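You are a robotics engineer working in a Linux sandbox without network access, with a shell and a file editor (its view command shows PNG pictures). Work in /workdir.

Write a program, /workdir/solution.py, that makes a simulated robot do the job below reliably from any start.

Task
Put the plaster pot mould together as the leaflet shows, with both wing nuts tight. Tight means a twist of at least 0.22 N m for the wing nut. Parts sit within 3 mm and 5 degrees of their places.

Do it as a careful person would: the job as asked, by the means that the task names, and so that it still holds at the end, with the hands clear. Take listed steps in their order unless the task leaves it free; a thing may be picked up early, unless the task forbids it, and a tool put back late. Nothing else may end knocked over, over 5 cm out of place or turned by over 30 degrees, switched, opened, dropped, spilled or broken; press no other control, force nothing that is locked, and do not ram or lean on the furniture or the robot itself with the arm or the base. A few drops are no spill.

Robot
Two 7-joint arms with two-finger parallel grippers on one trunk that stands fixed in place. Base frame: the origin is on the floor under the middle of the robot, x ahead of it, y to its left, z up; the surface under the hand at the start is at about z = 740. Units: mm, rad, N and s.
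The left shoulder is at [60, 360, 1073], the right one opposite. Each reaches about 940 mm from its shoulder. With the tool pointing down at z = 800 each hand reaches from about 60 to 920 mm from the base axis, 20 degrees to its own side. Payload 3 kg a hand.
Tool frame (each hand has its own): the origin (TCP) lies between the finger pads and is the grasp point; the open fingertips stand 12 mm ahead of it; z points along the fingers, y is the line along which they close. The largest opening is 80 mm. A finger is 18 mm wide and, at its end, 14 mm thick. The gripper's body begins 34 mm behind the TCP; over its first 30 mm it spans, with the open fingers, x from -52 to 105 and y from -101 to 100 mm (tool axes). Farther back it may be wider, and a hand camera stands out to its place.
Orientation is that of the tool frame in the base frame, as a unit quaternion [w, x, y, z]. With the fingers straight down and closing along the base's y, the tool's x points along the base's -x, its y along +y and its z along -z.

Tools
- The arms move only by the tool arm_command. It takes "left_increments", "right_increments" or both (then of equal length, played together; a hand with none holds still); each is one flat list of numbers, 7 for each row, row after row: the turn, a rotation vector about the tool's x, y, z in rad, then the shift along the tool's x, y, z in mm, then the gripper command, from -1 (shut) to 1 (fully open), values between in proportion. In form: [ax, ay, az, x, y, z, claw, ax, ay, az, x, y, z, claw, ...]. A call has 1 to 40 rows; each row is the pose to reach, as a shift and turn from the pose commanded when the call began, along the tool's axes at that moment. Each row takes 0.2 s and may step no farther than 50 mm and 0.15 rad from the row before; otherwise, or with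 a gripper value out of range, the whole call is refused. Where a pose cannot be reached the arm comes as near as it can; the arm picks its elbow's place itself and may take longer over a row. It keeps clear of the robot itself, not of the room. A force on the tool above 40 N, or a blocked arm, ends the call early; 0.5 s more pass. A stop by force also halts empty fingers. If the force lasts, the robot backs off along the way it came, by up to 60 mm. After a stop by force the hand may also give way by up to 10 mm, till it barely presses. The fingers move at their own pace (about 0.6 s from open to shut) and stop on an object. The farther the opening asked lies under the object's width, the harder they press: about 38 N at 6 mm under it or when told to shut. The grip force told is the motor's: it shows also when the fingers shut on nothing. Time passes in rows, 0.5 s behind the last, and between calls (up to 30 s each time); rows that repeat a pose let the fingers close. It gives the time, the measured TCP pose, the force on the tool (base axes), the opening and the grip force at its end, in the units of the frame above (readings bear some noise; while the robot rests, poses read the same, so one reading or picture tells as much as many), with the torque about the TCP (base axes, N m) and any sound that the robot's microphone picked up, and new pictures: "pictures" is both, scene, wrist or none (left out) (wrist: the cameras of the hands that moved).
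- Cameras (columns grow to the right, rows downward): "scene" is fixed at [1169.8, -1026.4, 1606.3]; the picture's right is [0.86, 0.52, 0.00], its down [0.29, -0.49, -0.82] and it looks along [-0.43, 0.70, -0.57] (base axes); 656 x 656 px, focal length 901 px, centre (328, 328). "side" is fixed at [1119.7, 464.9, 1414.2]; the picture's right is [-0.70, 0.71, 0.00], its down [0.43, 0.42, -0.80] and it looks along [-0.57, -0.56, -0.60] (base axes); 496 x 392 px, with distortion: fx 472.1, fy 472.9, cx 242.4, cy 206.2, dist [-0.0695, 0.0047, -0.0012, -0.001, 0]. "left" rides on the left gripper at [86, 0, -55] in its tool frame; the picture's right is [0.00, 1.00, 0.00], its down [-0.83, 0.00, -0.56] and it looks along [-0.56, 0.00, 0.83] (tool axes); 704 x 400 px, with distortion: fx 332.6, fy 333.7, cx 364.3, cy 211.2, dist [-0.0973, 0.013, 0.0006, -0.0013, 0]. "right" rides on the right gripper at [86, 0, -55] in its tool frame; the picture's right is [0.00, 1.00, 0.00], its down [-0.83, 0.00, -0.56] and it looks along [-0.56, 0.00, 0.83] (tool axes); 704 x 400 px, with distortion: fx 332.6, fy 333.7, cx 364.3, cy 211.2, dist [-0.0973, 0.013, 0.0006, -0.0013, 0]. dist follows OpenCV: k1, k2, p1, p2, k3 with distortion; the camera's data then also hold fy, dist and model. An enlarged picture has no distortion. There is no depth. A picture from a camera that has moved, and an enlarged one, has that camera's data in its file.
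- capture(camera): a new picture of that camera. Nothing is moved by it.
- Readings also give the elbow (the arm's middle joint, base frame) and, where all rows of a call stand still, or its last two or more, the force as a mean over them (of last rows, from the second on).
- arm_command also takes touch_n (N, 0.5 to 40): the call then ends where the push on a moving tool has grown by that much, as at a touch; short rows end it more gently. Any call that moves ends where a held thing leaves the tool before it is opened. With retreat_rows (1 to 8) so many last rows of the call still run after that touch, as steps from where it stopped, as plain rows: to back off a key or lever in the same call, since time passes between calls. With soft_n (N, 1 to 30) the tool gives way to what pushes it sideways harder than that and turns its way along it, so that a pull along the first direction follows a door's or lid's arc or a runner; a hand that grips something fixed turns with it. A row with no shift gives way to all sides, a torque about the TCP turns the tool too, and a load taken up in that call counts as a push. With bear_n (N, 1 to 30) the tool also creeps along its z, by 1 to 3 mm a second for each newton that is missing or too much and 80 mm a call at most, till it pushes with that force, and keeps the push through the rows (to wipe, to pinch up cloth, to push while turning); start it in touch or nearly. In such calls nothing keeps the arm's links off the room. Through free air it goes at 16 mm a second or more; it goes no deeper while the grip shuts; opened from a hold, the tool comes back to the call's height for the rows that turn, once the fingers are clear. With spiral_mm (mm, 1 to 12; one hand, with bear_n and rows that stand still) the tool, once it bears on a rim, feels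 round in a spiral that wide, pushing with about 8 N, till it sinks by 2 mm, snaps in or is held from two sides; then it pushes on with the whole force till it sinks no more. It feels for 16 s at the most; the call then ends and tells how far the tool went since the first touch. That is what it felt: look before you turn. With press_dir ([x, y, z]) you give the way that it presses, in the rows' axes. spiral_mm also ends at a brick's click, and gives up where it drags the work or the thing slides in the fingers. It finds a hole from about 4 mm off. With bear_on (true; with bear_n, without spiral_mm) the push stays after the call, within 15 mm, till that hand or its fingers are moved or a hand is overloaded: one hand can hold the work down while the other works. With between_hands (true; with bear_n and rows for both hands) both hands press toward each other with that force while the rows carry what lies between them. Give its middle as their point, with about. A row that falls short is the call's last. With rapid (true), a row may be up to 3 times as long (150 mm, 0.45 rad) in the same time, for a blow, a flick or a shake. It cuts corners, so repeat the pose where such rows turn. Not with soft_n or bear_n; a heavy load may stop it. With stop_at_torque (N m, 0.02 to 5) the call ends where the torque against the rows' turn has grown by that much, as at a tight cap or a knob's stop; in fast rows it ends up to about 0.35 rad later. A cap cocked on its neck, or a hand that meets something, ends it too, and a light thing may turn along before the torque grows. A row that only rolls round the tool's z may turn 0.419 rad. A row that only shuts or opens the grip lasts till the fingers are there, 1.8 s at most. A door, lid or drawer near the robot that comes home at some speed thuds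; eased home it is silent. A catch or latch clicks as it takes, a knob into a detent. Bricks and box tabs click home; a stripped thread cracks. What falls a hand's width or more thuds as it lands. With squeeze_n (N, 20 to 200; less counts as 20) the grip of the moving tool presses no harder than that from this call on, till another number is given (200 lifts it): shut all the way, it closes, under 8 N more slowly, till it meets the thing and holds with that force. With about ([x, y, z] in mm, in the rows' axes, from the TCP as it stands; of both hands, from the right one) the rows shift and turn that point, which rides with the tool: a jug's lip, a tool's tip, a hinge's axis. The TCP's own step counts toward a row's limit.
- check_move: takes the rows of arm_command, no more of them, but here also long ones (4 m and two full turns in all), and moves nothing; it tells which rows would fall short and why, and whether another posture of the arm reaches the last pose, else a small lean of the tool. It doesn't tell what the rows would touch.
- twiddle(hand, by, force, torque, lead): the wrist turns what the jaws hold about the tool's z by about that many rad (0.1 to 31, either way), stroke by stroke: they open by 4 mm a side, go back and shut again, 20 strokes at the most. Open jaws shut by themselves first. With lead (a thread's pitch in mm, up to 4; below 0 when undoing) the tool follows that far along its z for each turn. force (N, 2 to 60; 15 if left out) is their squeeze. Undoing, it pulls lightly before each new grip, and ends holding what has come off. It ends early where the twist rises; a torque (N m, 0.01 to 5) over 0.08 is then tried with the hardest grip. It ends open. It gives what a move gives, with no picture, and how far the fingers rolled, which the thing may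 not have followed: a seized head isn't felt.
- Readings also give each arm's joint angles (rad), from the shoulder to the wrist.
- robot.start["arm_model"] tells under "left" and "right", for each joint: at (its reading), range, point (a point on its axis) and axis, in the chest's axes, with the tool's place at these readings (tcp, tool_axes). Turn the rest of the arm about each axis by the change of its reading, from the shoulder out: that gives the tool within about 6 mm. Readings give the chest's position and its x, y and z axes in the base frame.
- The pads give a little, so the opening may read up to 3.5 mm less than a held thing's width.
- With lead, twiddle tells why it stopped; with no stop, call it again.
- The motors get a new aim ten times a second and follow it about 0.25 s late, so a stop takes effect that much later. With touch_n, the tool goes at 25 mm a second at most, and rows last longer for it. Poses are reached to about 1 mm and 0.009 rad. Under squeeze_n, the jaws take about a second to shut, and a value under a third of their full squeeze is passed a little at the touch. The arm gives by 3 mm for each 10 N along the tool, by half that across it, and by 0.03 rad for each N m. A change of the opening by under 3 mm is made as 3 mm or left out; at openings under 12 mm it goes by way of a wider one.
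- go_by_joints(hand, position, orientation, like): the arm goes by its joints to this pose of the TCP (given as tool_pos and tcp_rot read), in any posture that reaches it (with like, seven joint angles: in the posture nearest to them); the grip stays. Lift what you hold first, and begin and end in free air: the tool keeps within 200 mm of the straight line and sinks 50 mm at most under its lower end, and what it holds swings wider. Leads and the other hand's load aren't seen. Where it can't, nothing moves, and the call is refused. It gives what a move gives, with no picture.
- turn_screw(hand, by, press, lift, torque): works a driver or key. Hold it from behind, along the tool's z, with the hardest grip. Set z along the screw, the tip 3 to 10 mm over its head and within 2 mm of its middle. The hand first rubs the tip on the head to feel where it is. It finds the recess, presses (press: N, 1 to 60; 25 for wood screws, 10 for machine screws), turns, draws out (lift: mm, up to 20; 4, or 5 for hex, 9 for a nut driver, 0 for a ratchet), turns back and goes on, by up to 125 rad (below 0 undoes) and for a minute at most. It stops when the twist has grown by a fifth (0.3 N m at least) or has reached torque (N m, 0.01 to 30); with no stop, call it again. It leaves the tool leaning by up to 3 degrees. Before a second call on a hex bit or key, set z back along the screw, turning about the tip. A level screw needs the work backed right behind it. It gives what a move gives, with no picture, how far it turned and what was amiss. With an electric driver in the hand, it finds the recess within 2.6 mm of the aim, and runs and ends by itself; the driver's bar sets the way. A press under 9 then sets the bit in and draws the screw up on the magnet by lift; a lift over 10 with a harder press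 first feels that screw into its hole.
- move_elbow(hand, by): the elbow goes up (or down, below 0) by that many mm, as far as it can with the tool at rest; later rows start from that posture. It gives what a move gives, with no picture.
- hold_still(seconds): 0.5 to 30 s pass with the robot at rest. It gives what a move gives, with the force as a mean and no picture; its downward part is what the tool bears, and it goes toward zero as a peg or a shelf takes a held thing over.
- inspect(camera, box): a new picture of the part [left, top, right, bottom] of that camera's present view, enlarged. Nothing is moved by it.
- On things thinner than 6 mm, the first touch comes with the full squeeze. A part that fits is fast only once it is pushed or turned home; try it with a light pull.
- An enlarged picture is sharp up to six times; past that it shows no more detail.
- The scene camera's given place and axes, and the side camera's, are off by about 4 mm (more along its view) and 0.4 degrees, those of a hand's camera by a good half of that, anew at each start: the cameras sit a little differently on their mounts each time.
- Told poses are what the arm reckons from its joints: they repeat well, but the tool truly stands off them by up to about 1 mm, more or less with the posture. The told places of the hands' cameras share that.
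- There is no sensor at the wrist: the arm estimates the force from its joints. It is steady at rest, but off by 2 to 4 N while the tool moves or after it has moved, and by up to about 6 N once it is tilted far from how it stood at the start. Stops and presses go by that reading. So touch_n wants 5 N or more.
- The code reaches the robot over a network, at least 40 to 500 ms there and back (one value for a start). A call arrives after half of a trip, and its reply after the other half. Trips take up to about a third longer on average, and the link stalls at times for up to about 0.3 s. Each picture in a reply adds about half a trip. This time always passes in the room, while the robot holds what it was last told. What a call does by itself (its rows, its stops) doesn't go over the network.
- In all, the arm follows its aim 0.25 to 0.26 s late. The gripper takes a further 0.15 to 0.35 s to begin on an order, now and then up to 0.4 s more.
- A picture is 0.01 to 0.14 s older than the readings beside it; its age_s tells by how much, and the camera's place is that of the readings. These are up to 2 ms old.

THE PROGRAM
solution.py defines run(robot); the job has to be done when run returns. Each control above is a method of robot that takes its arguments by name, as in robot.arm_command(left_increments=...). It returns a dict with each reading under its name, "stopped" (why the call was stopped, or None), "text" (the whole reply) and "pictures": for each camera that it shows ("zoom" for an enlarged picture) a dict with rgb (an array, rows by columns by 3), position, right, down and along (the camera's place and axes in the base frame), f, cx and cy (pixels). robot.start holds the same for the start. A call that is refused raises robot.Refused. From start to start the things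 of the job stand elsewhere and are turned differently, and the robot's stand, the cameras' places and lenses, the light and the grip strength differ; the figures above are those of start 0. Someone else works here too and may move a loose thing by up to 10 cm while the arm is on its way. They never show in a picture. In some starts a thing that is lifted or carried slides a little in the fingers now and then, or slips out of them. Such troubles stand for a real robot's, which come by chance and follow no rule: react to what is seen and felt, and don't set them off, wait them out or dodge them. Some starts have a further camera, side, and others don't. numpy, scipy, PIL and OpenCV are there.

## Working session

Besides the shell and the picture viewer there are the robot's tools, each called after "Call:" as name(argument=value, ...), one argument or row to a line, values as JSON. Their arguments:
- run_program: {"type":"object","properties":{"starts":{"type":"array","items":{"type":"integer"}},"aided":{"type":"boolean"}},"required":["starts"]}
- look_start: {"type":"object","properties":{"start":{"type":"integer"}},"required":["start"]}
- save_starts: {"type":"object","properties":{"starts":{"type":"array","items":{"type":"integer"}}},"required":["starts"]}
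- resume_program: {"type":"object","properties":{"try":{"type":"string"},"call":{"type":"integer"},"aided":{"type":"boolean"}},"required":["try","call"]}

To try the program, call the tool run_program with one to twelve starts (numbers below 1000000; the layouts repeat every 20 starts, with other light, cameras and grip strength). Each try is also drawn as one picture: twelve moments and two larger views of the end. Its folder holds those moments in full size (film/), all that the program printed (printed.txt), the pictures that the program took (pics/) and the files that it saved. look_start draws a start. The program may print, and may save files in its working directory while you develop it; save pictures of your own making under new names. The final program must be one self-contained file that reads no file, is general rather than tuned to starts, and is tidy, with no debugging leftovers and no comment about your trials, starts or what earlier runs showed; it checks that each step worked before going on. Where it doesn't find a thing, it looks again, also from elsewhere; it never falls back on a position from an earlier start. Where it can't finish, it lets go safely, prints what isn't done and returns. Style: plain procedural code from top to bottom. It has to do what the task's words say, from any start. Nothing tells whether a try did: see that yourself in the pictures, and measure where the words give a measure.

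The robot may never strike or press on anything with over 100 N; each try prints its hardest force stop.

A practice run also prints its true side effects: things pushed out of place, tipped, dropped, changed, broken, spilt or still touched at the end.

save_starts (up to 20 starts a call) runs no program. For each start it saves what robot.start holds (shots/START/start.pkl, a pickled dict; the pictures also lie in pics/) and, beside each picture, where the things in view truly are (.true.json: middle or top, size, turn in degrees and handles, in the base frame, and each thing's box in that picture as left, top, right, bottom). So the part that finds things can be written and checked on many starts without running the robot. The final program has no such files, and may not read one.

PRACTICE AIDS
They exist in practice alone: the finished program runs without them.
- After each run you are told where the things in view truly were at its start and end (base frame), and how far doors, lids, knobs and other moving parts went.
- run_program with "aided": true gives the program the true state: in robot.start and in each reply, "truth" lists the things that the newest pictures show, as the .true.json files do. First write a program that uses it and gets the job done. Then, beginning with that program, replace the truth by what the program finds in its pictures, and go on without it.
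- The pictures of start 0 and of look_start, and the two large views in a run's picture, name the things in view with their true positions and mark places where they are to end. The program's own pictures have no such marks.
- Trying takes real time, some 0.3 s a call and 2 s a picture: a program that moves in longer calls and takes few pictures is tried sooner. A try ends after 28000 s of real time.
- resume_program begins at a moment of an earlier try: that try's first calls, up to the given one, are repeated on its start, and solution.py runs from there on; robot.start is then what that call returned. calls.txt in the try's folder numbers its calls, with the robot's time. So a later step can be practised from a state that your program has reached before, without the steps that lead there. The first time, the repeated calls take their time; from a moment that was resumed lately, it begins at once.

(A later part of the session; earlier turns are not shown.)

```bash
cd /workdir; grep "tighten p\|again\|TRUE" runs/038_start27/log.txt | cut -c1-260 | tail -60; cat src/60_nuts.py; cat src/90_main.py
```

```text
211 t958 again
   TRUE t965 base (668.0, 85.0, 794.0, 0) rel [ 0.4 -0.6 55. ]
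   TRUE t965 foot (667.0, 85.0, 774.0, 0) rel [-0.5 -0.9 35. ]
   TRUE t965 side-1 (662.0, 71.0, 808.0, 0) rel [ -0.2 -15.8  69. ]
   TRUE t965 side+1 (672.0, 99.0, 808.0, 0) rel [-0.9 13.9 69. ]
   TRUE t965 plate (668.0, 85.0, 834.0, 0) rel [ 0.3 -0.6 95. ]
   TRUE t965 nut-1 (593.0, 113.0, 851.0, 0) rel [-79.8  -1.5 111.8]
   TRUE t965 nut+1 (742.0, 56.0, 852.0, 0) rel [ 79.7  -1.  113.2]
219 t978 tighten p [742.3 57.2 854.2] F [ 2.3 -0.6 2.3] Tz 0.18 gap 56.1 stop False twist 0.0 turned 0.25 spun 0.0
223 t990 tighten p [742.4 57.1 854.1] F [2.6 1. 0.9] Tz 0.15 gap 56.1 stop False twist 0.01 turned 1.11 spun 0.0
227 t1001 tighten p [742.4 58.1 854.3] F [ 1.3 -0.6 0.5] Tz 0.04 gap 55.9 stop False twist 0.02 turned 1.96 spun -0.0
231 t1009 tighten p [742.5 56.8 853.8] F [ 3.2 0.4 -0.7] Tz 0.15 gap 55.9 stop True twist 0.03 turned 2.11 spun 0.0
235 t1019 tighten p [742.3 57.2 853.8] F [ 3.7 -1.2 -0.6] Tz 0.08 gap 56.1 stop False twist 0.02 turned 2.35 spun 0.0
239 t1033 tighten p [742.6 57.3 854. ] F [ 1.3 0.5 -0.9] Tz -0.08 gap 55.9 stop False twist 0.04 turned 3.21 spun 0.0
243 t1042 tighten p [742.7 57.2 853.8] F [1.2 0.3 1.9] Tz 0.09 gap 56.2 stop True twist 0.04 turned 3.59 spun -0.0
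247 t1050 tighten p [742.6 57.1 853.6] F [1.9 1.2 1.5] Tz 0.07 gap 56.2 stop False twist -0.04 turned 3.8 spun -0.0
251 t1060 tighten p [742.6 57. 853.6] F [ 1.3 -0.8 0.7] Tz -0.07 gap 56.2 stop True twist 0.04 turned 4.21 spun -0.0
255 t1069 tighten p [742.4 57.1 853.7] F [ 2.9 -0.3 1.3] Tz -0.04 gap 55.6 stop False twist 0.33 turned 4.32 spun 0.0
259 t1083 again
267 t1106 tighten p [593. 113. 854.6] F [-0.3 -0.6 1.4] Tz -0.11 gap 56.2 stop False twist 0.03 turned 0.24 spun -0.0
271 t1118 tighten p [592.6 113.8 855. ] F [-0.4 0.2 1.1] Tz 0.00 gap 55.9 stop False twist 0.02 turned 1.1 spun 0.0
275 t1130 tighten p [593. 113.5 854.5] F [-1. -0.6 2.3] Tz -0.13 gap 56.2 stop False twist 0.02 turned 1.95 spun 0.0
279 t1143 tighten p [593. 113.3 855. ] F [-1.5 -0.4 1.2] Tz -0.05 gap 55.9 stop False twist 0.25 turned 2.78 spun 0.0
283 t1152 tighten p [592.7 113.6 854.9] F [ 0.4 -0.6 1.6] Tz -0.02 gap 55.6 stop False twist 0.36 turned 2.89 spun -0.0
284 t1156 again
292 t1181 tighten p [742.2 57.7 853.7] F [2.3 0.7 1. ] Tz 0.03 gap 56.2 stop False twist 0.05 turned 0.21 spun 0.0
296 t1194 tighten p [742.3 57.5 853.6] F [1.5 0.3 0.8] Tz 0.03 gap 55.5 stop True twist 0.05 turned 0.73 spun 0.0
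300 t1202 tighten p [742.1 57.6 853.3] F [2.8 0. 1.8] Tz -0.05 gap 55.6 stop False twist 0.41 turned 0.82 spun -0.0
301 t1206 again
309 t1232 tighten p [592.1 113.6 854.8] F [ 0. -1.6 1.3] Tz -0.01 gap 55.9 stop False twist 0.59 turned 0.07 spun -0.0


# ---------------------------------------------------------------- the wing nuts

PITCH, THREAD_START, NUT_GRIP = 1.25, 7.5, 14.8

# The twist to tighten to, in N m; it is well over the 0.22 asked for, because the arm only estimates it.
FIRM = 0.32

# A nut is spun by its wings with the fingers loosely round its boss, so that the arm can't drag the mould. It is
# tightened with them shut on its boss, since loose fingers snap back under load. For each of these grips: how far
# from square the hand takes it, and how far from square the fingers meet the wings; the opening asked, and expected.
SPINNING = {"lead": 0.25, "bearing": 0.77, "asked": 24.0, "width": 24.0}
CLAMPING = {"lead": 0.5, "bearing": 0.5, "asked": 0.0, "width": 17.0}
WINGS_FREE = 56.0


def height_of(nut):
    """How high a nut on its stud is above the plate."""
    return nut["place"][2, 3] - NUT_LEVEL


def note_on_stud(nut, pose):
    """Takes a nut's height and turn from a pose, and the rest from its stud."""
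    seen = inverse(cell["base"]["pose"]) @ pose
    nut["place"] = shift([np.sign(seen[0, 3]) * STUD_X, 0, seen[2, 3]]) @ turn(Z * yaw_of(seen))
    nut["pose"] = cell["base"]["pose"] @ nut["place"]


def found_on_stud(nut, views):
    """Fits a nut on its stud to views, if need be at any height and turn. Tells whether they show it there."""
    views, stud = [view for view in views if view], shift(-Z * height_of(nut)) @ nut["pose"]
    expected = [nut["pose"] @ turn(Z * lag) for lag in (0, -0.25, 0.25)]
    anyhow = [stud @ shift(Z * height) @ turn(Z * k * np.pi / 12) for height in (1, 4, 7, 10) for k in range(12)]
    fits = []
    for guesses in (expected, anyhow):
        fits += [fit(MODELS["nut"], guess, views, 2.5, spread=(0.3, 0.3, 2, 0.01, 0.01, 0.15)) for guess in guesses]
        pose, quality = max(fits, key=lambda result: result[1])
        if quality > 0.5:
            break
    note("nut", dict(nut, pose=pose), views, q=quality, n=len(fits), high=pose[2, 3] - stud[2, 3],
         off=pose[:2, 3] - nut["pose"][:2, 3], lag=wrapped(yaw_of(pose) - yaw_of(nut["pose"]), np.pi))
    if quality < 0.4 or np.linalg.norm(pose[:2, 3] - stud[:2, 3]) > 2.5:
        return False
    note_on_stud(nut, pose)
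    return True


def see_nut(hand, nut):
    """Measures the height and the turn of a nut on its stud, and where the mould now stands."""
    view = take_view(hand, carry(nut["pose"], box((-36, 36), (-36, 36), (-8, 22))))
    if not refit_mould([view], moves=[turn_about(nut["pose"][:3, 3], -Z * spin) for spin in (0.05, 0.1, 0.17, 0.25)]):
        raise Setback("the mould is no longer where it was")
    if not found_on_stud(nut, [view]):
        raise Setback("a wing nut isn't to be seen on its stud")
    # The mould follows the fingers, so they keep to one axis rather than to each new sighting.
    if "axis" not in nut or np.linalg.norm(nut["axis"] - nut["pose"][:2, 3]) > 2.5:
        nut["axis"] = nut["pose"][:2, 3].copy()


def room_to_turn(hand, tools, way=1):
    """About how far the wrist can turn a nut on (way 1) or back (way -1) from each of these tool poses."""
    return way * HANDED[hand] * rolls_for(hand, tools) + 2.5


def stroke_start(hand, nut, grip, way=1):
    """The tool pose across a nut's boss, a little short of its wings, from which the wrist has room for half a turn."""
    level = nut["pose"][2, 3] + NUT_GRIP - min(height_of(nut), 0)
    tools = [shift([*nut.get("axis", nut["pose"][:2, 3]), level]) @ turn(Z * yaw) @ DOWN
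             for yaw in yaw_of(nut["pose"]) - way * grip["lead"] + np.array([0, np.pi])]
    return tools[np.abs(room_to_turn(hand, tools, way) - 3.8).argmin()]


def regrip(hand, nut, grip, way=1):
    """Opens the fingers clear of a nut's wings, turns back round it and takes this grip on its boss."""
    start = stroke_start(hand, nut, grip, way)
    back = np.subtract(*room_to_turn(hand, [aim_of(hand), start]))
    poses = [aim_of(hand)] * 2 + [*straight(aim_of(hand), start @ turn(-Z * back)), *rolled(start @ turn(-Z * back), back), start]
    stopped = play(hand, poses + [start] * 2, [WINGS_FREE] * len(poses) + [grip["asked"]] * 2)
    if stopped or abs(opening_of(hand) - grip["width"]) > 4:
        note("regrip", hand=hand)
        raise Setback("the fingers missed the wing nut")


def turn_nut(hand, nut, grip, angle, step, **options):
    """Turns a nut that is in this grip on, or back, by so much at most. Gives the reason for a stop, if there was one."""
    way, start = np.sign(angle), yaw_of(tool_pose(hand) @ DOWN)
    slack = max(grip["bearing"] + way * wrapped(start - yaw_of(nut["pose"]), np.pi), 0)
    roll = min(abs(angle) + slack, room_to_turn(hand, [tool_pose(hand)], way)[0])
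    stopped = play(hand, rolled(aim_of(hand), way * roll, step), **options)
    turned = way * max(roll / 2 + wrapped(way * (start - yaw_of(tool_pose(hand) @ DOWN)) - roll / 2) - slack, 0)
    note_on_stud(nut, shift(-Z * PITCH * turned / (2 * np.pi)) @ nut["pose"] @ turn(-Z * turned))
    note("stroke", hand=hand, turned=turned, high=height_of(nut), s=stopped and stopped[-40:], e=tool_pose(hand)[:2, 3] - nut["axis"])
    return stopped


def twist_let_go(hand):
    """Opens the fingers and gives the twist that they bore; while the arm rests, the error of its estimate stays the same."""
    loaded = cell["readings"][hand + "_wrist_torque"][2]
    set_opening(hand, WINGS_FREE)
    return loaded - cell["readings"][hand + "_wrist_torque"][2]


def start_thread(hand, place):
    """Lets the held nut slide onto the tip of a stud between loose fingers, and gives it its first turn."""
    nut, spins = cell["load"], spins_of(place, 24)
    place = spins[np.abs(room_to_turn(hand, [tool_for(cell["base"]["pose"] @ spin) for spin in spins]) - 4.7).argmin()]
    bring_over(hand, place, first=True)
    for _ in range(3):
        bring_over(hand, place)
        if np.linalg.norm((nut["pose"] - cell["base"]["pose"] @ place)[:2, 3]) < 0.8:
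            break
    settle_at(hand, tool_for(cell["base"]["pose"] @ place @ shift(APPROACHES["nut"][2])))
    note("drop", nut, hand=hand, off=(nut["pose"] - cell["base"]["pose"] @ place)[:3, 3])
    cell["load"], nut["hand"] = None, hand
    set_opening(hand, SPINNING["asked"])
    call("hold_still", seconds=0.5)
    note_on_stud(nut, cell["base"]["pose"] @ place)
    nut["axis"] = nut["pose"][:2, 3].copy()
    turn_nut(hand, nut, SPINNING, 1.0, 0.12)
    turn_nut(hand, nut, SPINNING, 3.0, 0.25)


def run_down(nut, leave=0.6):
    """Turns a nut down its stud till it is so high above the plate, and sees that it follows."""
    hand, stalls = nut["hand"], 0
    see_nut(hand, nut)
    while height_of(nut) > leave + 0.15:
        before = height_of(nut)
        for _ in range(1 if before > 6 else 3):
            left = (height_of(nut) - leave) / PITCH * 2 * np.pi
            if left > 0.5:
                regrip(hand, nut, SPINNING)
                if turn_nut(hand, nut, SPINNING, min(left, np.pi), 0.4):
                    raise Setback("a wing nut jams on its stud")
        expected = height_of(nut)
        see_nut(hand, nut)
        stalls = stalls + 1 if height_of(nut) - expected > max(0.45, 0.6 * (before - expected)) else 0
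        if stalls > 2:
            raise Setback("a wing nut doesn't run down its stud")


def reach_nut(nut, grip):
    """Brings the open fingers down round a nut on its stud."""
    hand = nut["hand"]
    nut.pop("axis", None)
    travel(hand, shift(Z * 28) @ stroke_start(hand, nut, grip), WINGS_FREE)
    see_nut(hand, nut)
    settle_at(hand, shift(Z * 22) @ stroke_start(hand, nut, grip))
    if press_to(hand, stroke_start(hand, nut, grip), step=5) > 2.5:
        raise Setback("the fingers don't get round the wing nut")
    del nut["axis"]


def tighten(nut, undo=0.0):
    """Turns a nut on till it resists firmly, and back again by undo. Gives how far it turned on."""
    hand, turned, near = nut["hand"], 0.0, True
    reach_nut(nut, CLAMPING)
    try:
        see_nut(hand, nut)
        for _ in range(30):
            regrip(hand, nut, CLAMPING)
            before, heading = yaw_of(nut["place"]), yaw_of(cell["base"]["pose"])
            angle, limit = (0.2, 2.5 * FIRM) if near else (0.8, 0.8 * FIRM)
            stopped = turn_nut(hand, nut, CLAMPING, angle, 0.04, stop_at_torque=limit)
            twist = twist_let_go(hand)
            see_nut(hand, nut)
            gained, spun = wrapped(before - yaw_of(nut["place"]), np.pi), wrapped(heading - yaw_of(cell["base"]["pose"]))
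            turned, near = turned + gained, stopped or twist > FIRM / 3 or gained < angle - 0.07
            note("tighten", hand=hand, stop=bool(stopped), twist=twist, turned=turned, spun=spun)
            if twist > FIRM or spun > 0.05:
                break
        else:
            raise Setback("a wing nut doesn't get tight")
        if undo:
            regrip(hand, nut, CLAMPING, -1)
            turn_nut(hand, nut, CLAMPING, -undo, 0.1)
            see_nut(hand, nut)
        return turned
    finally:
        draw_off(hand, WINGS_FREE)


# ---------------------------------------------------------------- the job

STACK = ("foot", "pin", "side", "plate")
NUT_REACH = 775.0


def draw_base_near():
    """Slides the base along its length by its near stud, if the far one is at the end of both arms' reach."""
    base = cell["base"]
    studs = sorted((carry(base["pose"], [k * STUD_X, 0, STUD_TOP - 14]) for k in BOTH), key=lambda stud: stud[0])
    maps, way = height_maps(without=base), unit(studs[0] - studs[1])
    rim = carry(base["pose"], MODELS["base"]["skin"])
    pulls = [pull for pull in range(0, 43, 3) if not pull or gaps_under(rim + pull * way, maps, (7,))[0] > -1]
    pull = min(pulls, key=lambda pull: max(NUT_REACH, min(np.linalg.norm((studs[1] + pull * way - shoulder)[:2])
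                                                          for shoulder in SHOULDERS.values())))
    if pull < 9:
        return
    tools = np.array([shift(studs[0]) @ turn(Z * (yaw_of(base["pose"]) + k * QUARTER)) @ DOWN for k in range(4)])
    costs = np.array([effort_of(hand, tools) + crowding_of(hand, tools, np.full(4, 8), maps, 12)
                      + crowding_of(hand, shift(pull * way) @ tools, np.full(4, 8), maps, 12) for hand in HANDS])
    side, best = np.unravel_index(costs.argmin(), costs.shape)
    hand, tool = HANDS[side], tools[best]
    travel(hand, shift(Z * 45) @ tool, 32)
    if press_to(hand, tool, step=5) < 2.5:
        set_opening(hand, 0)
        note("stud", hand=hand, pull=pull)
        if opening_of(hand) > 4:
            start = tool_pose(hand)
            glide(hand, shift(pull * way) @ start, step=4, touch_n=25)
            put_at(base, tool_pose(hand) @ inverse(start) @ base["pose"])
    draw_off(hand, 32)
    locate(base)


def free_goals(kind):
    """The places on the base that still lack a part of this kind, in each turn in which it may sit there."""
    taken = [carry(part["place"], MODELS[kind]["centre"])[:2] for part in things_of(kind) if "place" in part]
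    free = [place for place in PLACES[kind]
            if all(np.linalg.norm(carry(place, MODELS[kind]["centre"])[:2] - spot) > 10 for spot in taken)]
    if kind == "nut":
        return [like for place in free for like in spins_of(shift(Z * THREAD_START) @ place, 24)]
    return [like for place in free for like in likenesses(kind, place)]


def recover():
    """After a setback: puts a part that is still held back where it came from, and measures the mould anew."""
    hand = cell["busy"]
    if cell["load"]:
        glide(hand, shift(Z * 15) @ aim_of(hand), step=3, touch_n=15)
        set_down(hand, cell["move"]["start"])
    locate(cell["base"])


def persist(step, *arguments):
    """Does a step, again and again with a recovery after each setback, till it tells that it is done."""
    troubled = False
    for _ in range(10):
        try:
            checkpoint(step, arguments)
            if troubled:
                recover()
                troubled = False
            if step(*arguments):
                return
        except (Setback, cell["robot"].Refused) as setback:
            print(f"Trying again: {setback}.")
            troubled = True
    raise Unfinished("it went wrong too often")


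def advance(part):
    """Moves a part once, to its place or on toward it. Tells whether it now is in its place."""
    locate(part)
    places = free_goals(part["kind"])
    there = min(places, key=lambda place: misplacement(part, place))
    if part["kind"] != "nut" and misplacement(part, there) < 1.5 and sits_right(part, there):
        return True
    move = plan_move(part, [cell["base"]["pose"] @ place for place in places])
    if not move:
        raise Setback(f"there is no way to grip the {part['kind']}")
    note("plan " + xdesc(move))
    hand, place = move["hand"], inverse(cell["base"]["pose"]) @ move["end"]
    part.setdefault("home", move["start"])
    take(part, move)
    if not move["final"]:
        set_down(hand, move["end"])
        return False
    if part["kind"] == "nut":
        start_thread(hand, place)
        return True
    seat(hand, place)
    let_go(hand)
    return sits_right(part, place)


def on_base(part):
    return (np.abs(carry(inverse(cell["base"]["pose"]), middle_of(part))[:2]) < MODELS["base"]["high"][:2]).all()


def put_aside(part):
    """Moves a part once, off the mould to a free place on the table. Tells whether it was off already."""
    part.pop("place", None)
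    locate(part)
    if not on_base(part):
        return True
    goals = [standing(part["kind"], 0 * X, place, yaw)
             for place in free_places(part, height_maps(part)) for yaw in np.arange(12) * np.pi / 6]
    move = plan_move(part, goals or [part["home"]])
    if not move:
        raise Setback(f"there is no way to take the {part['kind']} off")
    note("aside " + xdesc(move))
    take(part, move)
    set_down(move["hand"], move["end"])
    return False


def check_mould():
    """Looks from above whether the pins and the topmost parts are still in place; if not, they count as loose again."""
    base = cell["base"]
    seated = [part for kind in STACK for part in things_of(kind) if "place" in part]
    doubtful = [part for part in seated if part["kind"] in ("pin", seated[-1]["kind"])]
    for distance in (200, 240):
        hand, tools = viewpoints(carry(base["pose"], Z * 60), distance, pitches=(0.55,))
        for tool in tools:
            travel(hand, tool, 80)
            refit_mould([take_view(hand, outline_of(base))])
            doubtful = [part for part in doubtful if not borne_out(part, part["pose"], [take_view(hand, outline_of(part), 14)])]
            if not doubtful:
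                return True
        locate(base)
    for part in doubtful:
        print(f"A {part['kind']} has left its place.")
        del part["place"]
    return True


def stack_up():
    """Puts on the parts that go under the nuts, in order; the later ones come off again if one leaves its place."""
    for _ in range(12):
        lacking = [kind for kind in STACK for part in things_of(kind) if "place" not in part]
        if not lacking:
            return
        for kind in STACK[:STACK.index(lacking[0]):-1]:
            for part in filter(on_base, things_of(kind)):
                persist(put_aside, part)
        for part in things_of(lacking[0]):
            if "place" not in part:
                persist(advance, part)
        persist(check_mould)
    raise Unfinished("the parts don't stay in their places")


def screw_on(nut):
    """Puts a nut on a stud and runs it down to just above the plate. Tells whether it is there."""
    if "place" in nut and not found_on_stud(nut, views_of(nut)):
        del nut["place"]
    if "place" in nut:
        reach_nut(nut, SPINNING)
    elif not advance(nut):
        return False
    try:
        run_down(nut)
    finally:
        draw_off(nut["hand"], WINGS_FREE)
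    return True


def tighten_both():
    """Tightens the nuts in turn till neither turns any further."""
    for nut in things_of("nut") * 4:
        if tighten(nut) < 0.2:
            return True
    return False


def retire():
    """Lets go of whatever is held where it can't fall, and takes the hand away."""
    hand = cell["busy"]
    for step in (lambda: cell["load"] and set_down(hand, cell["move"]["start"]),
                 lambda: cell["load"] and let_go(hand),
                 lambda: hand and travel(hand, PARKED[hand], 80)):
        try:
            step()
        except (Setback, cell["robot"].Refused) as setback:
            print(f"While clearing the hands: {setback}.")


def run(robot):
    cell.update(robot=robot, readings=dict(robot.start), opening={hand: 80 for hand in HANDS}, busy="right", load=None,
                things=[], grips={}, moulds={}, tint={}, clutter=np.full(MAP_SIZE, 1015, np.float32), headroom=16)
    cell.update(mount={hand: told_mount(hand) for hand in HANDS}, aim={hand: tool_pose(hand) for hand in HANDS})
    tight = False
    try:
        survey()
        locate(cell["base"])
        draw_base_near()
        stack_up()
        for nut in things_of("nut"):
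            persist(screw_on, nut)
        persist(tighten_both)
        tight = True
        persist(check_mould)
    except (Unfinished, Setback, robot.Refused) as trouble:
        print(f"Stopped, because {trouble}.")
    retire()
    left = [f"putting on a {kind}" for kind in PLACES for _ in PLACES[kind][sum("place" in part for part in things_of(kind)):]]
    left += ["tightening the wing nuts"] * (not tight)
    print(f"Not done: {', '.join(left)}." if left else "The mould is put together and both wing nuts are tight.")
```

```bash
cd /workdir; cat build.sh; cat exp_common.py; cat lg.sh; cat tmp/sub.py; tail -5 runs/038_start27/printed.txt; wc -l src/*.py
```

```text
#!/bin/bash
# build.sh            -> full program;  build.sh exp.py -> library + experiment (later defs override)
cd /workdir; cat src/*.py "$@" > solution.py; python3 -c "import ast;ast.parse(open('solution.py').read())"


import pickle,time
np.set_printoptions(precision=2,suppress=True,linewidth=150)
NAMES={'mould base':'base','plaster foot piece':'foot','drain pin':'pin','plaster side piece':'side','pouring plate':'plate','wing nut':'nut'}
def xinit(robot):
    cell.update(robot=robot,readings=dict(robot.start),opening={h:80 for h in HANDS})
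    cell['mount']={h:told_mount(h) for h in HANDS}; cell['truth0']=robot.start.get('truth')
def xtruth(kind):
    out=[]
    for t in cell['truth0']:
        if NAMES.get(t['name'])==kind:
            out.append(shift(t['centre'])@turn(Z*np.radians(t['yaw']))@shift(-MODELS[kind]['centre']))
    return out
def lookpose(hand,p,dist,R):
    c=R@cell['mount'][hand]; return shift(np.array(p)-c[:3,3]-c[:3,2]*dist)@R
def xsave(name,view,items=()):
    im=view['rgb'].copy()
    for m,T in items:
        for p in edges_in_view(m,T,view,[o for o in items if o[1] is not T],most=1500)[1]: cv2.circle(im,(int(round(p[0]*16)),int(round(p[1]*16))),8,(255,0,0),-1,cv2.LINE_AA,4)
    cv2.imwrite(name+'.png',im[...,::-1])
    pickle.dump({k:v for k,v in view.items() if k!='smooth'},open(name+'.pkl','wb'))
def xlook(hand,kind,T,name,reach=4,others=(),**kw):
    m=MODELS[kind]; v=take_view(hand,carry(T,m['corners']),margin=8)
    T2,q=fit(m,T,[v],reach,others,**kw); xsave(name,v,[(m,T2)]); print(name,'q %.2f'%q,T2[:3,3],'lean %.1f'%np.degrees(lean_of(T2)),'yaw %.1f'%np.degrees(np.arctan2(T2[1,0],T2[0,0]))); return T2
def st(hand,msg=''):
    r=cell['readings']; print(msg,'p',np.array(r[hand+'_tool_pos']),'F',force_on(hand),'Tz',r[hand+'_wrist_torque'][2],'gap',opening_of(hand),'gf',r[hand+'_grip_force'],r['stopped'] or '', {k:v for k,v in r.items() if 'sound' in k or 'heard' in k})
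def xthings(truth):
    things=[]; cell['clutter']=np.full(MAP_SIZE,TABLE,np.float32)
    for t in truth:
        k=NAMES.get(t['name']) or {'leaflet':'leaflet'}.get(t['name'])
        if t['name']=='ware board': k='block board' if t['size'][0]<210 else 'rail board'
        if t['name']=='tea towel':
            i,j=(np.array(t['centre'][:2])-MAP_CORNER).astype(int); cell['clutter'][i-100:i+100,j-80:j+80]=798
        if k:
            R=turn(Z*np.radians(t['yaw']))@turn(X*np.radians(t['tilt'] if t['tilt']>20 else 0))
            things.append({'kind':k,'pose':shift(t['centre'])@R@shift(-MODELS[k]['centre'])})
    cell['things']=things; cell.setdefault('grips',{})
def xdesc(m):
    a,b=m['start']@m['grip'],m['end']@m['grip']; L=lambda T:np.degrees(np.arccos(np.clip(-T[2,2],-1,1)))*np.sign(T[2,0]+1e-9)
    return '%s w%.0f g%s pitch %.0f>%.0f roll %.1f>%.1f %s %s lean %.0f'%(m['hand'][0],m['width'],m['grip'][:3,3].round(),L(a),L(b),*rolls_for(m['hand'],[a,b]),'FINAL' if m['final'] else 'stop',m['end'][:3,3].round(),np.degrees(lean_of(m['end'])))
def note(what,thing=None,views=(),**kw):
    n=cell['n']=cell.get('n',0)+1; s='%d t%.0f %s'%(n,cell['readings'].get('t',0),what)
    if thing:
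        T=thing['pose']; s+=' %s %s yaw %.1f lean %.1f'%(thing['kind'],T[:3,3],np.degrees(np.arctan2(T[1,0],T[0,0])),np.degrees(lean_of(T)))
        for k,v in enumerate(views):
            if v: xsave('n%03d_%d_%s'%(n,k,thing['kind']),v,[(thing.get('model') or MODELS[thing['kind']],T)],thing['others'] if 'others' in thing else neighbours_of(thing))
    h=kw.pop('hand',None)
    if h: r=cell['readings']; s+=' p %s F %s Tz %.2f gap %.1f'%(np.array(r[h+'_tool_pos']),force_on(h),r[h+'_wrist_torque'][2],opening_of(h))
    s=' '.join(' '.join([s,*['%s %s'%(k,np.round(v,2) if isinstance(v,(float,np.floating,np.ndarray)) else v) for k,v in kw.items()]]).split()); open('log.txt','a').write(s+'\n')
def xsave(name,view,items=(),others=()):
    im=view['rgb'].copy()
    for m,T in items:
        for p in edges_in_view(m,T,view,others,most=1500)[1]: cv2.circle(im,(int(round(p[0]*16)),int(round(p[1]*16))),8,(255,0,0),-1,cv2.LINE_AA,4)
    cv2.imwrite(name+'.jpg',im[...,::-1])
    pickle.dump({**{k:v for k,v in view.items() if k not in('smooth','blinds','tint')},'blinds':[b[1] for b in view['blinds']],'pose':items[0][1] if items else None},open(name+'.pkl','wb'))
def xresume(robot):
    pics={h:robot.capture(camera=h) for h in (*HANDS,'scene')}
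    robot.start.update(robot.hold_still(seconds=0.5)); robot.start['pictures']={h:pics[h]['pictures'][h] for h in HANDS}
    xinit(robot); seen={}
    for p in pics.values():
        for t in p.get('truth',[]): seen[(t['name'],tuple(t['centre']))]=t
    xthings(list(seen.values())); cell.update(load=None,busy=None)
def xupdate(th):
    c=[t for t in call('capture',camera='scene')['truth'] if NAMES.get(t['name'])==th['kind']]
    t=min(c,key=lambda t:np.linalg.norm(t['centre']-middle_of(th)))
    th['pose']=shift(t['centre'])@turn(Z*np.radians(t['yaw']))@shift(-MODELS[th['kind']]['centre'])

_call=call
def call(control,**a):
    cell['calls']=cell.get('calls',0)+1
    r=_call(control,**a); R=cell['readings']
    if control=='inspect' and 'base' in cell: xwatch(r.get('truth') or [])
    if control not in('inspect','capture'):
        h=a.get('hand') or ('left' if 'left_increments' in a else 'right' if 'right_increments' in a else cell['busy'] or 'left')
        open('trace.txt','a').write('%d t%.1f %s %s n%d %s p%s q%s F%s T%s gap%.1f %s %s\n'%(cell['calls'],R['t'],control,h,len(a.get(h+'_increments',()))//7,{k:v for k,v in a.items() if 'incr' not in k and k!='hand'} or '',np.array(R[h+'_tool_pos']),np.array(R[h+'_joint angles']),force_on(h),np.array(R[h+'_wrist_torque']),opening_of(h),(r['stopped'] or '')[:150],{k:v for k,v in r.items() if 'sound' in k or 'heard' in k} or ''))
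    return r
_within=within_reach
def within_reach(hand,tools):
    ok=_within(hand,tools); cell['calls']+=1
    if not ok: note('unreachable %s %s'%(hand,tools[-1][:3,3]))
    return ok
_print=print
def print(*a,**k):
    _print(*a,**k)
    if 'robot' in cell: open('log.txt','a').write('>>> '+' '.join(map(str,a))+'\n')
def checkpoint(step,args):
    if cell['load']: return
    r=cell['robot'].hold_still(seconds=0.5) if 0 else None
    st={k:v for k,v in cell.items() if k not in('robot','readings','moulds','grips','clutter','things','base','watch')}
    st['things']=[{k:v for k,v in t.items() if k not in('mapped','cells','tops')} for t in cell['things']]; st['clutter']=cell['clutter'].astype(np.float16)
    st['lens']={h:{k:v for k,v in cell['robot'].start['pictures'][h].items()} for h in HANDS}
    note('checkpoint %s'%step.__name__,calls=cell['calls']); pickle.dump(st,open('state%03d.pkl'%cell['n'],'wb'))

def probe(hand):
    cell['probes']=cell.get('probes',0)+1
    if cell['probes']<3: return
    tz=lambda: cell['readings'][hand+'_wrist_torque'][2]; y0=yaw_of(tool_pose(hand)@DOWN); tr=[(0,tz())]
    for k in range(8):
        t=tool_pose(hand)@turn(Z*.012); play(hand,[t]*4); tr.append((y0-yaw_of(tool_pose(hand)@DOWN),tz()))
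        if tz()-tr[0][1]>.45: break
    note('probe '+' '.join('%.3f:%.2f'%x for x in tr))

def xwatch(truth):
    b=[t for t in truth if t['name']=='mould base']; seen=cell.setdefault('watch',{})
    B=cell['base']['pose']
    for t in truth:
        k=NAMES.get(t['name'])
        if not k: continue
        p=carry(inverse(B),t['centre'])
        if abs(p[0])<110 and abs(p[1])<40:
            key=k+('' if k in('base','foot','plate') else '%+d'%np.sign(p[1 if k=='side' else 0])); v=(*t['centre'],t['tilt'])
            if key not in seen or np.abs(np.subtract(v,seen[key])).max()>(1.5 if k!='nut' else 5):
                seen[key]=v; open('log.txt','a').write('   TRUE t%.0f %s %s rel %s\n'%(cell['readings']['t'],key,v,p.round(1)))
def xload(robot,f):
    st=pickle.load(open(f,'rb')); lens=st.pop('lens'); cell.update(st); cell.update(robot=robot,readings=dict(robot.start),grips={},moulds={},clutter=st['clutter'].astype(np.float32)); cell['base']=things_of('base')[0]
    robot.start['pictures']=lens; cell['readings'].update(robot.hold_still(seconds=.5))
#!/bin/bash
# lg.sh run start
grep -v "survey\|calibrate" runs/$1_start$2/log.txt | sed 's/ all \[.*//' | cut -c1-${3:-150}
import re
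def sub(f,a,b,n=1):
    s=open('src/'+f).read(); assert s.count(a)>=1,(f,a); 
    if n==1: assert s.count(a)==1,(f,a,s.count(a))
    open('src/'+f,'w').write(s.replace(a,b))
  210 src/10_geometry.py
   82 src/15_models.py
  128 src/20_vision.py
  177 src/30_robot.py
  182 src/35_map.py
  181 src/37_search.py
  160 src/40_plan.py
  131 src/50_moves.py
  125 src/55_survey.py
  144 src/58_handling.py
  181 src/60_nuts.py
  210 src/90_main.py
 1911 total
```

```bash
cd /workdir; cat src/10_geometry.py src/15_models.py
```

```text
"""Puts the plaster pot mould together: foot piece, drain pins, side pieces, pouring plate, wing nuts.

Every thing is a model made of convex solids. The hand cameras find its pose by fitting the
model's edges to the pictures; the same models serve to plan grips and paths that touch nothing.
Lengths are in mm, angles in rad, and a pose is a 4 x 4 matrix.
"""
import cv2
import numpy as np
from scipy import ndimage
from scipy.spatial import ConvexHull
from scipy.spatial.transform import Rotation

# ---------------------------------------------------------------- poses

X, Y, Z = np.eye(3)


def turn(vector):
    """The pose that turns about a rotation vector."""
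    pose = np.eye(4)
    pose[:3, :3] = cv2.Rodrigues(np.asarray(vector, float))[0]
    return pose


def shift(vector):
    """The pose that shifts by a vector."""
    pose = np.eye(4)
    pose[:3, 3] = vector
    return pose


def inverse(pose):
    back = np.eye(4)
    back[:3, :3] = pose[:3, :3].T
    back[:3, 3] = -pose[:3, 3] @ pose[:3, :3]
    return back


def carry(pose, points):
    return np.asarray(points, float) @ pose[:3, :3].T + pose[:3, 3]


def rotation_of(pose):
    return Rotation.from_matrix(pose[:3, :3]).as_rotvec()


def angle_between(pose, other):
    return float(np.linalg.norm(rotation_of(inverse(pose) @ other)))


def turn_about(point, vector):
    return shift(point) @ turn(vector) @ shift(-np.asarray(point, float))


def unit(vectors):
    vectors = np.asarray(vectors, float)
    return vectors / (np.linalg.norm(vectors, axis=-1, keepdims=True) + 1e-12)


def turn_onto(start, goal):
    """The rotation vector of the least turn that takes one direction onto another."""
    axis = np.cross(unit(start), unit(goal))
    angle = np.arctan2(np.linalg.norm(axis), unit(start) @ unit(goal))
    if np.linalg.norm(axis) < 1e-9:
        axis = np.cross(start, X if abs(unit(start)[0]) < 0.9 else Y)
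    return unit(axis) * angle


def lean_of(pose):
    """The angle between a pose's z axis and the vertical."""
    return float(np.arccos(np.clip(pose[2, 2], -1, 1)))


def yaw_of(poses):
    """How far poses are turned about the vertical, apart from their lean."""
    return np.arctan2(poses[..., 1, 0] - poses[..., 0, 1], poses[..., 0, 0] + poses[..., 1, 1])


def wrapped(angle, period=2 * np.pi):
    return (angle + period / 2) % period - period / 2


def between(start, goal, share):
    step = inverse(start) @ goal
    return start @ shift(step[:3, 3] * share) @ turn(rotation_of(step) * share)


# ---------------------------------------------------------------- models


def box(xs, ys, zs):
    return np.array([(x, y, z) for x in xs for y in ys for z in zs], float)


def lathe(profile, x=0.0, y=0.0, sides=24):
    """The corners of a round solid about a vertical axis, from (radius, height) pairs."""
    angles = np.arange(sides) * 2 * np.pi / sides
    return np.array([(x + r * np.cos(a), y + r * np.sin(a), z) for r, z in profile for a in angles])


def slab(outline, half_thickness):
    """The corners of an (x, z) outline that is thickened along y."""
    return np.array([(x, y, z) for x, z in outline for y in (-half_thickness, half_thickness)], float)


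def hull_edges(corners, spacing):
    """A convex solid's planes, and points on its edges with direction, length and both face normals."""
    hull = ConvexHull(corners)
    planes = np.unique(hull.equations.round(5) + 0.0, axis=0)
    rows = []
    for face, others in enumerate(hull.neighbors):
        for other in others[others > face]:
            normals = hull.equations[[face, other], :3]
            if normals[0] @ normals[1] < 0.9999:
                a, b = corners[np.intersect1d(hull.simplices[face], hull.simplices[other])]
                length = np.linalg.norm(b - a)
                count = int(np.ceil(length / spacing))
                rows += [[*(a + (b - a) * (i + 0.5) / count), *unit(b - a), length / count, *normals.ravel()]
                         for i in range(count)]
    return planes, np.array(rows)


def face_points(corners, spacing):
    """Points all over the faces of a convex solid."""
    points = []
    for triangle in corners[ConvexHull(corners).simplices]:
        count = int(np.ptp(triangle, axis=0).max() / spacing) + 2
        u, v = np.triu_indices(count + 1)
        points.append(np.column_stack([u, v - u, count - v]) @ triangle / count)
    return np.vstack(points)


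def make_model(solids, cuts=(), spacing=3.0):
    """The union of convex solids, less convex cuts, with sample points on its edges and its faces."""
    pieces = [hull_edges(corners, spacing) for corners in [*solids, *cuts]]
    model = {"planes": np.vstack([planes for planes, _ in pieces]), "solids": len(solids),
             "first": np.cumsum([0] + [len(planes) for planes, _ in pieces[:-1]])}
    kept = []
    for index, (_, rows) in enumerate(pieces):
        crease = (rows[:, 7:10] * rows[:, 10:13]).sum(1) < 0.9
        sideways = np.cross(rows[:, 3:6], rows[:, 7:10])
        around = [distance_to(model, rows[:, :3] + 0.1 * (np.cos(a) * rows[:, 7:10] + np.sin(a) * sideways)) < 0
                  for a in np.arange(0.2, 6.3, np.pi / 4)]
        keep = np.any(around, 0) & ~np.all(around, 0) & (crease | (index < len(solids)))
        kept.append(np.column_stack([rows, crease, np.full(len(rows), index >= len(solids))])[keep])
    rows = np.vstack(kept)
    corners = np.vstack(solids)
    centre = (corners.min(0) + corners.max(0)) / 2
    skin = np.vstack([face_points(solid, spacing) for solid in solids])
    skin = skin[np.unique(np.floor(skin / max(spacing, 2.5)), axis=0, return_index=True)[1]]
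    skin = np.vstack([corners, skin[distance_to(model, skin) > -0.5]]).astype(np.float32)
    model.update(points=rows[:, :3], tangents=rows[:, 3:6], lengths=rows[:, 6],
                 normals=rows[:, 7:13].reshape(-1, 2, 3), crease=rows[:, 13] > 0, cut=rows[:, 14] > 0,
                 corners=corners[ConvexHull(corners).vertices], centre=centre, skin=skin,
                 low=corners.min(0), high=corners.max(0), pieces=solids, cuts=cuts,
                 radius=np.linalg.norm(corners - centre, axis=1).max())
    return model


def piece_distances(model, points):
    heights = points @ model["planes"][:, :3].T + model["planes"][:, 3]
    return np.maximum.reduceat(heights, model["first"], axis=1)


def distance_to(model, points):
    """How far at least each point lies outside the model; negative inside."""
    distance = piece_distances(model, points)
    outside = distance[:, :model["solids"]].min(1)
    if distance.shape[1] > model["solids"]:
        outside = np.maximum(outside, -distance[:, model["solids"]:].min(1))
    return outside


def spans_of(model, points, rays):
    """How far from their points rays enter and leave each piece of the model; all in the model's frame."""
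    planes = model["planes"].astype(np.float32)
    speed = np.atleast_2d(rays).astype(np.float32) @ planes[:, :3].T
    speed[np.abs(speed) < 1e-6] = 1e-6
    meet = -(points.astype(np.float32) @ planes[:, :3].T + planes[:, 3]) / speed
    return (np.maximum.reduceat(np.where(speed < 0, meet, 0), model["first"], axis=1).clip(0),
            np.minimum.reduceat(np.where(speed > 0, meet, 1e4), model["first"], axis=1))


def hidden_by(model, points, eye):
    """Which points the model hides from the eye; all in the model's frame."""
    enter, leave = spans_of(model, points, unit(eye - points))
    leave = np.minimum(leave, np.linalg.norm(eye - points, axis=1)[:, None])
    count = model["solids"]
    depth = (leave[:, :count] - enter[:, :count]).clip(0)
    hollow = (np.minimum(leave[:, :count, None], leave[:, None, count:])
              - np.maximum(enter[:, :count, None], enter[:, None, count:])).clip(0).sum(2)
    return (depth - hollow).max(1) > 0.3


def joined(parts):
    """One model of several that are fixed to one another, each given with its pose."""
    return make_model(*([carry(pose, corners) for model, pose in parts for corners in model[key]] for key in ("pieces", "cuts")))


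def make_wire(lines):
    """A model that consists of straight edges alone, all of them taken as visible."""
    model = make_model([box((0, 1), (0, 1), (900, 901))])
    lines = np.array(lines, float)
    spans = np.repeat(lines[:, 1] - lines[:, 0], 12, axis=0)
    shares = np.tile((np.arange(12) + 0.5) / 12, len(lines))[:, None]
    every = np.ones(len(spans), bool)
    model.update(points=np.repeat(lines[:, 0], 12, axis=0) + spans * shares, tangents=unit(spans),
                 lengths=np.linalg.norm(spans, axis=1) / 12, normals=np.zeros((len(spans), 2, 3)),
                 crease=every, cut=every, centre=np.zeros(3))
    return model


# ---------------------------------------------------------------- the things of the job

BOTH = (-1, 1)
BASE_TOP, FOOT_HEIGHT, SIDE_HEIGHT, PLATE_HEIGHT, BOARD_TOP = 20.0, 22.0, 46.0, 12.0, 9.0
STUD_X, STUD_TOP, CAVITY_X, PIN_NECK = 80.0, 108.0, 24.0, 11.7


def natch(x, y, z):
    return lathe([(5.65, z), (3.8, z + 5.5)], x, y, 16)


def half_cone(x):
    corners = lathe([(13.5, 0), (19, SIDE_HEIGHT)], x)
    return corners[corners[:, 1] > -1e-6]


WING = [(4.3, 1), (13.1, 5.6), (21.3, 14), (21, 19.8), (18.4, 22), (12, 20.8), (7.5, 12)]

# Each model stands upright on its origin, with its length along x. A side piece has its cavities toward -y.
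MODELS = {
    "base": make_model(
        [box((-109.5, 109.5), (-69.7, 69.7), (2.5, BASE_TOP - 1))]
        + [lathe(profile, k * STUD_X, 0, sides) for k in BOTH for profile, sides in (
            ([(8, 18), (8, 25)], 6), ([(3.9, 18), (3.9, STUD_TOP - 2.5)], 16), ([(2.9, 100), (2.9, STUD_TOP)], 16))]
        + [lathe([(4.1, 18), (4.1, 26), (3.4, 27)], k * 46, 0, 16) for k in BOTH]),
    "foot": make_model(
        [box((-58, 58), (-29, 29), (0, FOOT_HEIGHT))] + [natch(i * 49, k * 15.5, FOOT_HEIGHT) for i in BOTH for k in BOTH],
        [lathe(profile, k * CAVITY_X) for k in BOTH for profile in ([(4.3, 8), (4.3, 20.7)], [(4.3, 20.7), (5.5, 22)])]),
    "pin": make_model([lathe([(3.2, 0), (4, 1), (4, PIN_NECK)]), lathe([(6, PIN_NECK), (6, 28.6), (4, 29.5), (1, 30)])],
                      spacing=1.0),
    "side": make_model([box((-58, 58), (0, 29), (0, SIDE_HEIGHT))] + [natch(k * 49, 15.5, SIDE_HEIGHT) for k in BOTH],
                       [half_cone(k * CAVITY_X) for k in BOTH]),
    "plate": make_model(
        [box((-96, 96), (-29, 29), (0, PLATE_HEIGHT))],
        [lathe([(16.5, 0), (16.5, 12)], k * CAVITY_X) for k in BOTH]
        + [lathe([(6, 0), (6, 12)], i * 49, k * 15.5, 16) for i in BOTH for k in BOTH]
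        + [lathe(profile, k * STUD_X, 0, 16) for k in BOTH
           for profile in ([(4.75, 0), (4.75, 10.5)], [(4.75, 10.5), (6.25, 12)])]),
    "nut": make_model([lathe([(9.5, 0), (8, 12)])] + [slab([(k * x, z) for x, z in WING], 1.8) for k in BOTH],
                      [lathe([(4.35, 0), (4.35, 12)])], spacing=1.0),
    "block board": make_model([box((-100, 100), (-120, 120), (0, BOARD_TOP)), box((-47, 47), (-87, -65), (8, 23))],
                              spacing=5.0),
    "rail board": make_model([box((-110, 110), (-120, 120), (0, BOARD_TOP))]
                             + [box((k * 55 - 6, k * 55 + 6), (40, 110), (8, 21)) for k in BOTH], spacing=5.0),
    "leaflet": make_model([np.array([(x, y, z) for x in (-210, 210) for y, z in ((-96.5, 0), (66, 265), (96.5, 0))])],
                          spacing=10.0),
}

# How many times in a full turn about its own z a thing looks the same.
SPINS = {"base": 2, "foot": 2, "pin": 24, "side": 1, "plate": 2, "nut": 2, "block board": 1, "rail board": 1, "leaflet": 1}

# The hand in its tool frame, and the finger on the +y side when the jaws are shut.
HAND = make_model([
    box((-20, 20), (-103, 101), (-112, -34)), box((-52, -30), (-15, 15), (-82, -46)),
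    slab([(75, -65), (96, -50), (110, -72), (89, -85)], 15), slab([(28, -90), (31, -100), (84, -79), (78, -69)], 6),
    lathe([(46, -112), (46, -295)], sides=12), box((-30, 30), (-103, 90), (-153, -112))], spacing=7.0)
FINGER = make_model([
    slab([(k * x, z) for k in BOTH for x, z in ((8.8, -5), (8.8, 10), (6.8, 12.3))], 7.25) + [0, 7.25, 0],
    np.vstack([box((-9, 9), (8, 15), (-5,)), box((-10.5, 10.5), (17, 26), (-23,))]),
    box((-10.5, 10.5), (12, 26), (-34, -23))], spacing=2.5)

# The edges of that finger that show clearly in its own hand's camera.
FINGER_EDGES = [((8, 1.5, 11.15), (8, 9, 11.35)), ((8, 10, 11.3), (8, 13.5, 11.3)), ((-8.7, 1, -4.45), (-8.7, 7, -4.65)),
                ((8.7, 9.45, -4), (8.7, 9.45, 9)), ((8.7, 14.3, -4), (8.7, 14.3, 8)), ((8, 8, -5), (-7, 8, -5)),
                ((8.7, 8.7, -4.75), (8.7, 15, -4.75))]


def fingers_at(tool, opening):
    return [(FINGER, tool @ side @ shift(Y * opening / 2)) for side in (np.eye(4), np.diag([-1.0, -1, 1, 1]))]


# The steps of the leaflet, each with its part's place on the base.
SIDE_LEVEL = BASE_TOP + FOOT_HEIGHT
PLATE_LEVEL = SIDE_LEVEL + SIDE_HEIGHT
NUT_LEVEL = PLATE_LEVEL + PLATE_HEIGHT
PLACES = {"foot": [shift(Z * BASE_TOP)],
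          "pin": [shift([k * CAVITY_X, 0, SIDE_LEVEL - PIN_NECK]) for k in BOTH],
          "side": [shift(Z * SIDE_LEVEL) @ turn(Z * yaw) for yaw in (0, np.pi)],
          "plate": [shift(Z * PLATE_LEVEL)],
          "nut": [shift([k * STUD_X, 0, NUT_LEVEL]) for k in BOTH]}
```

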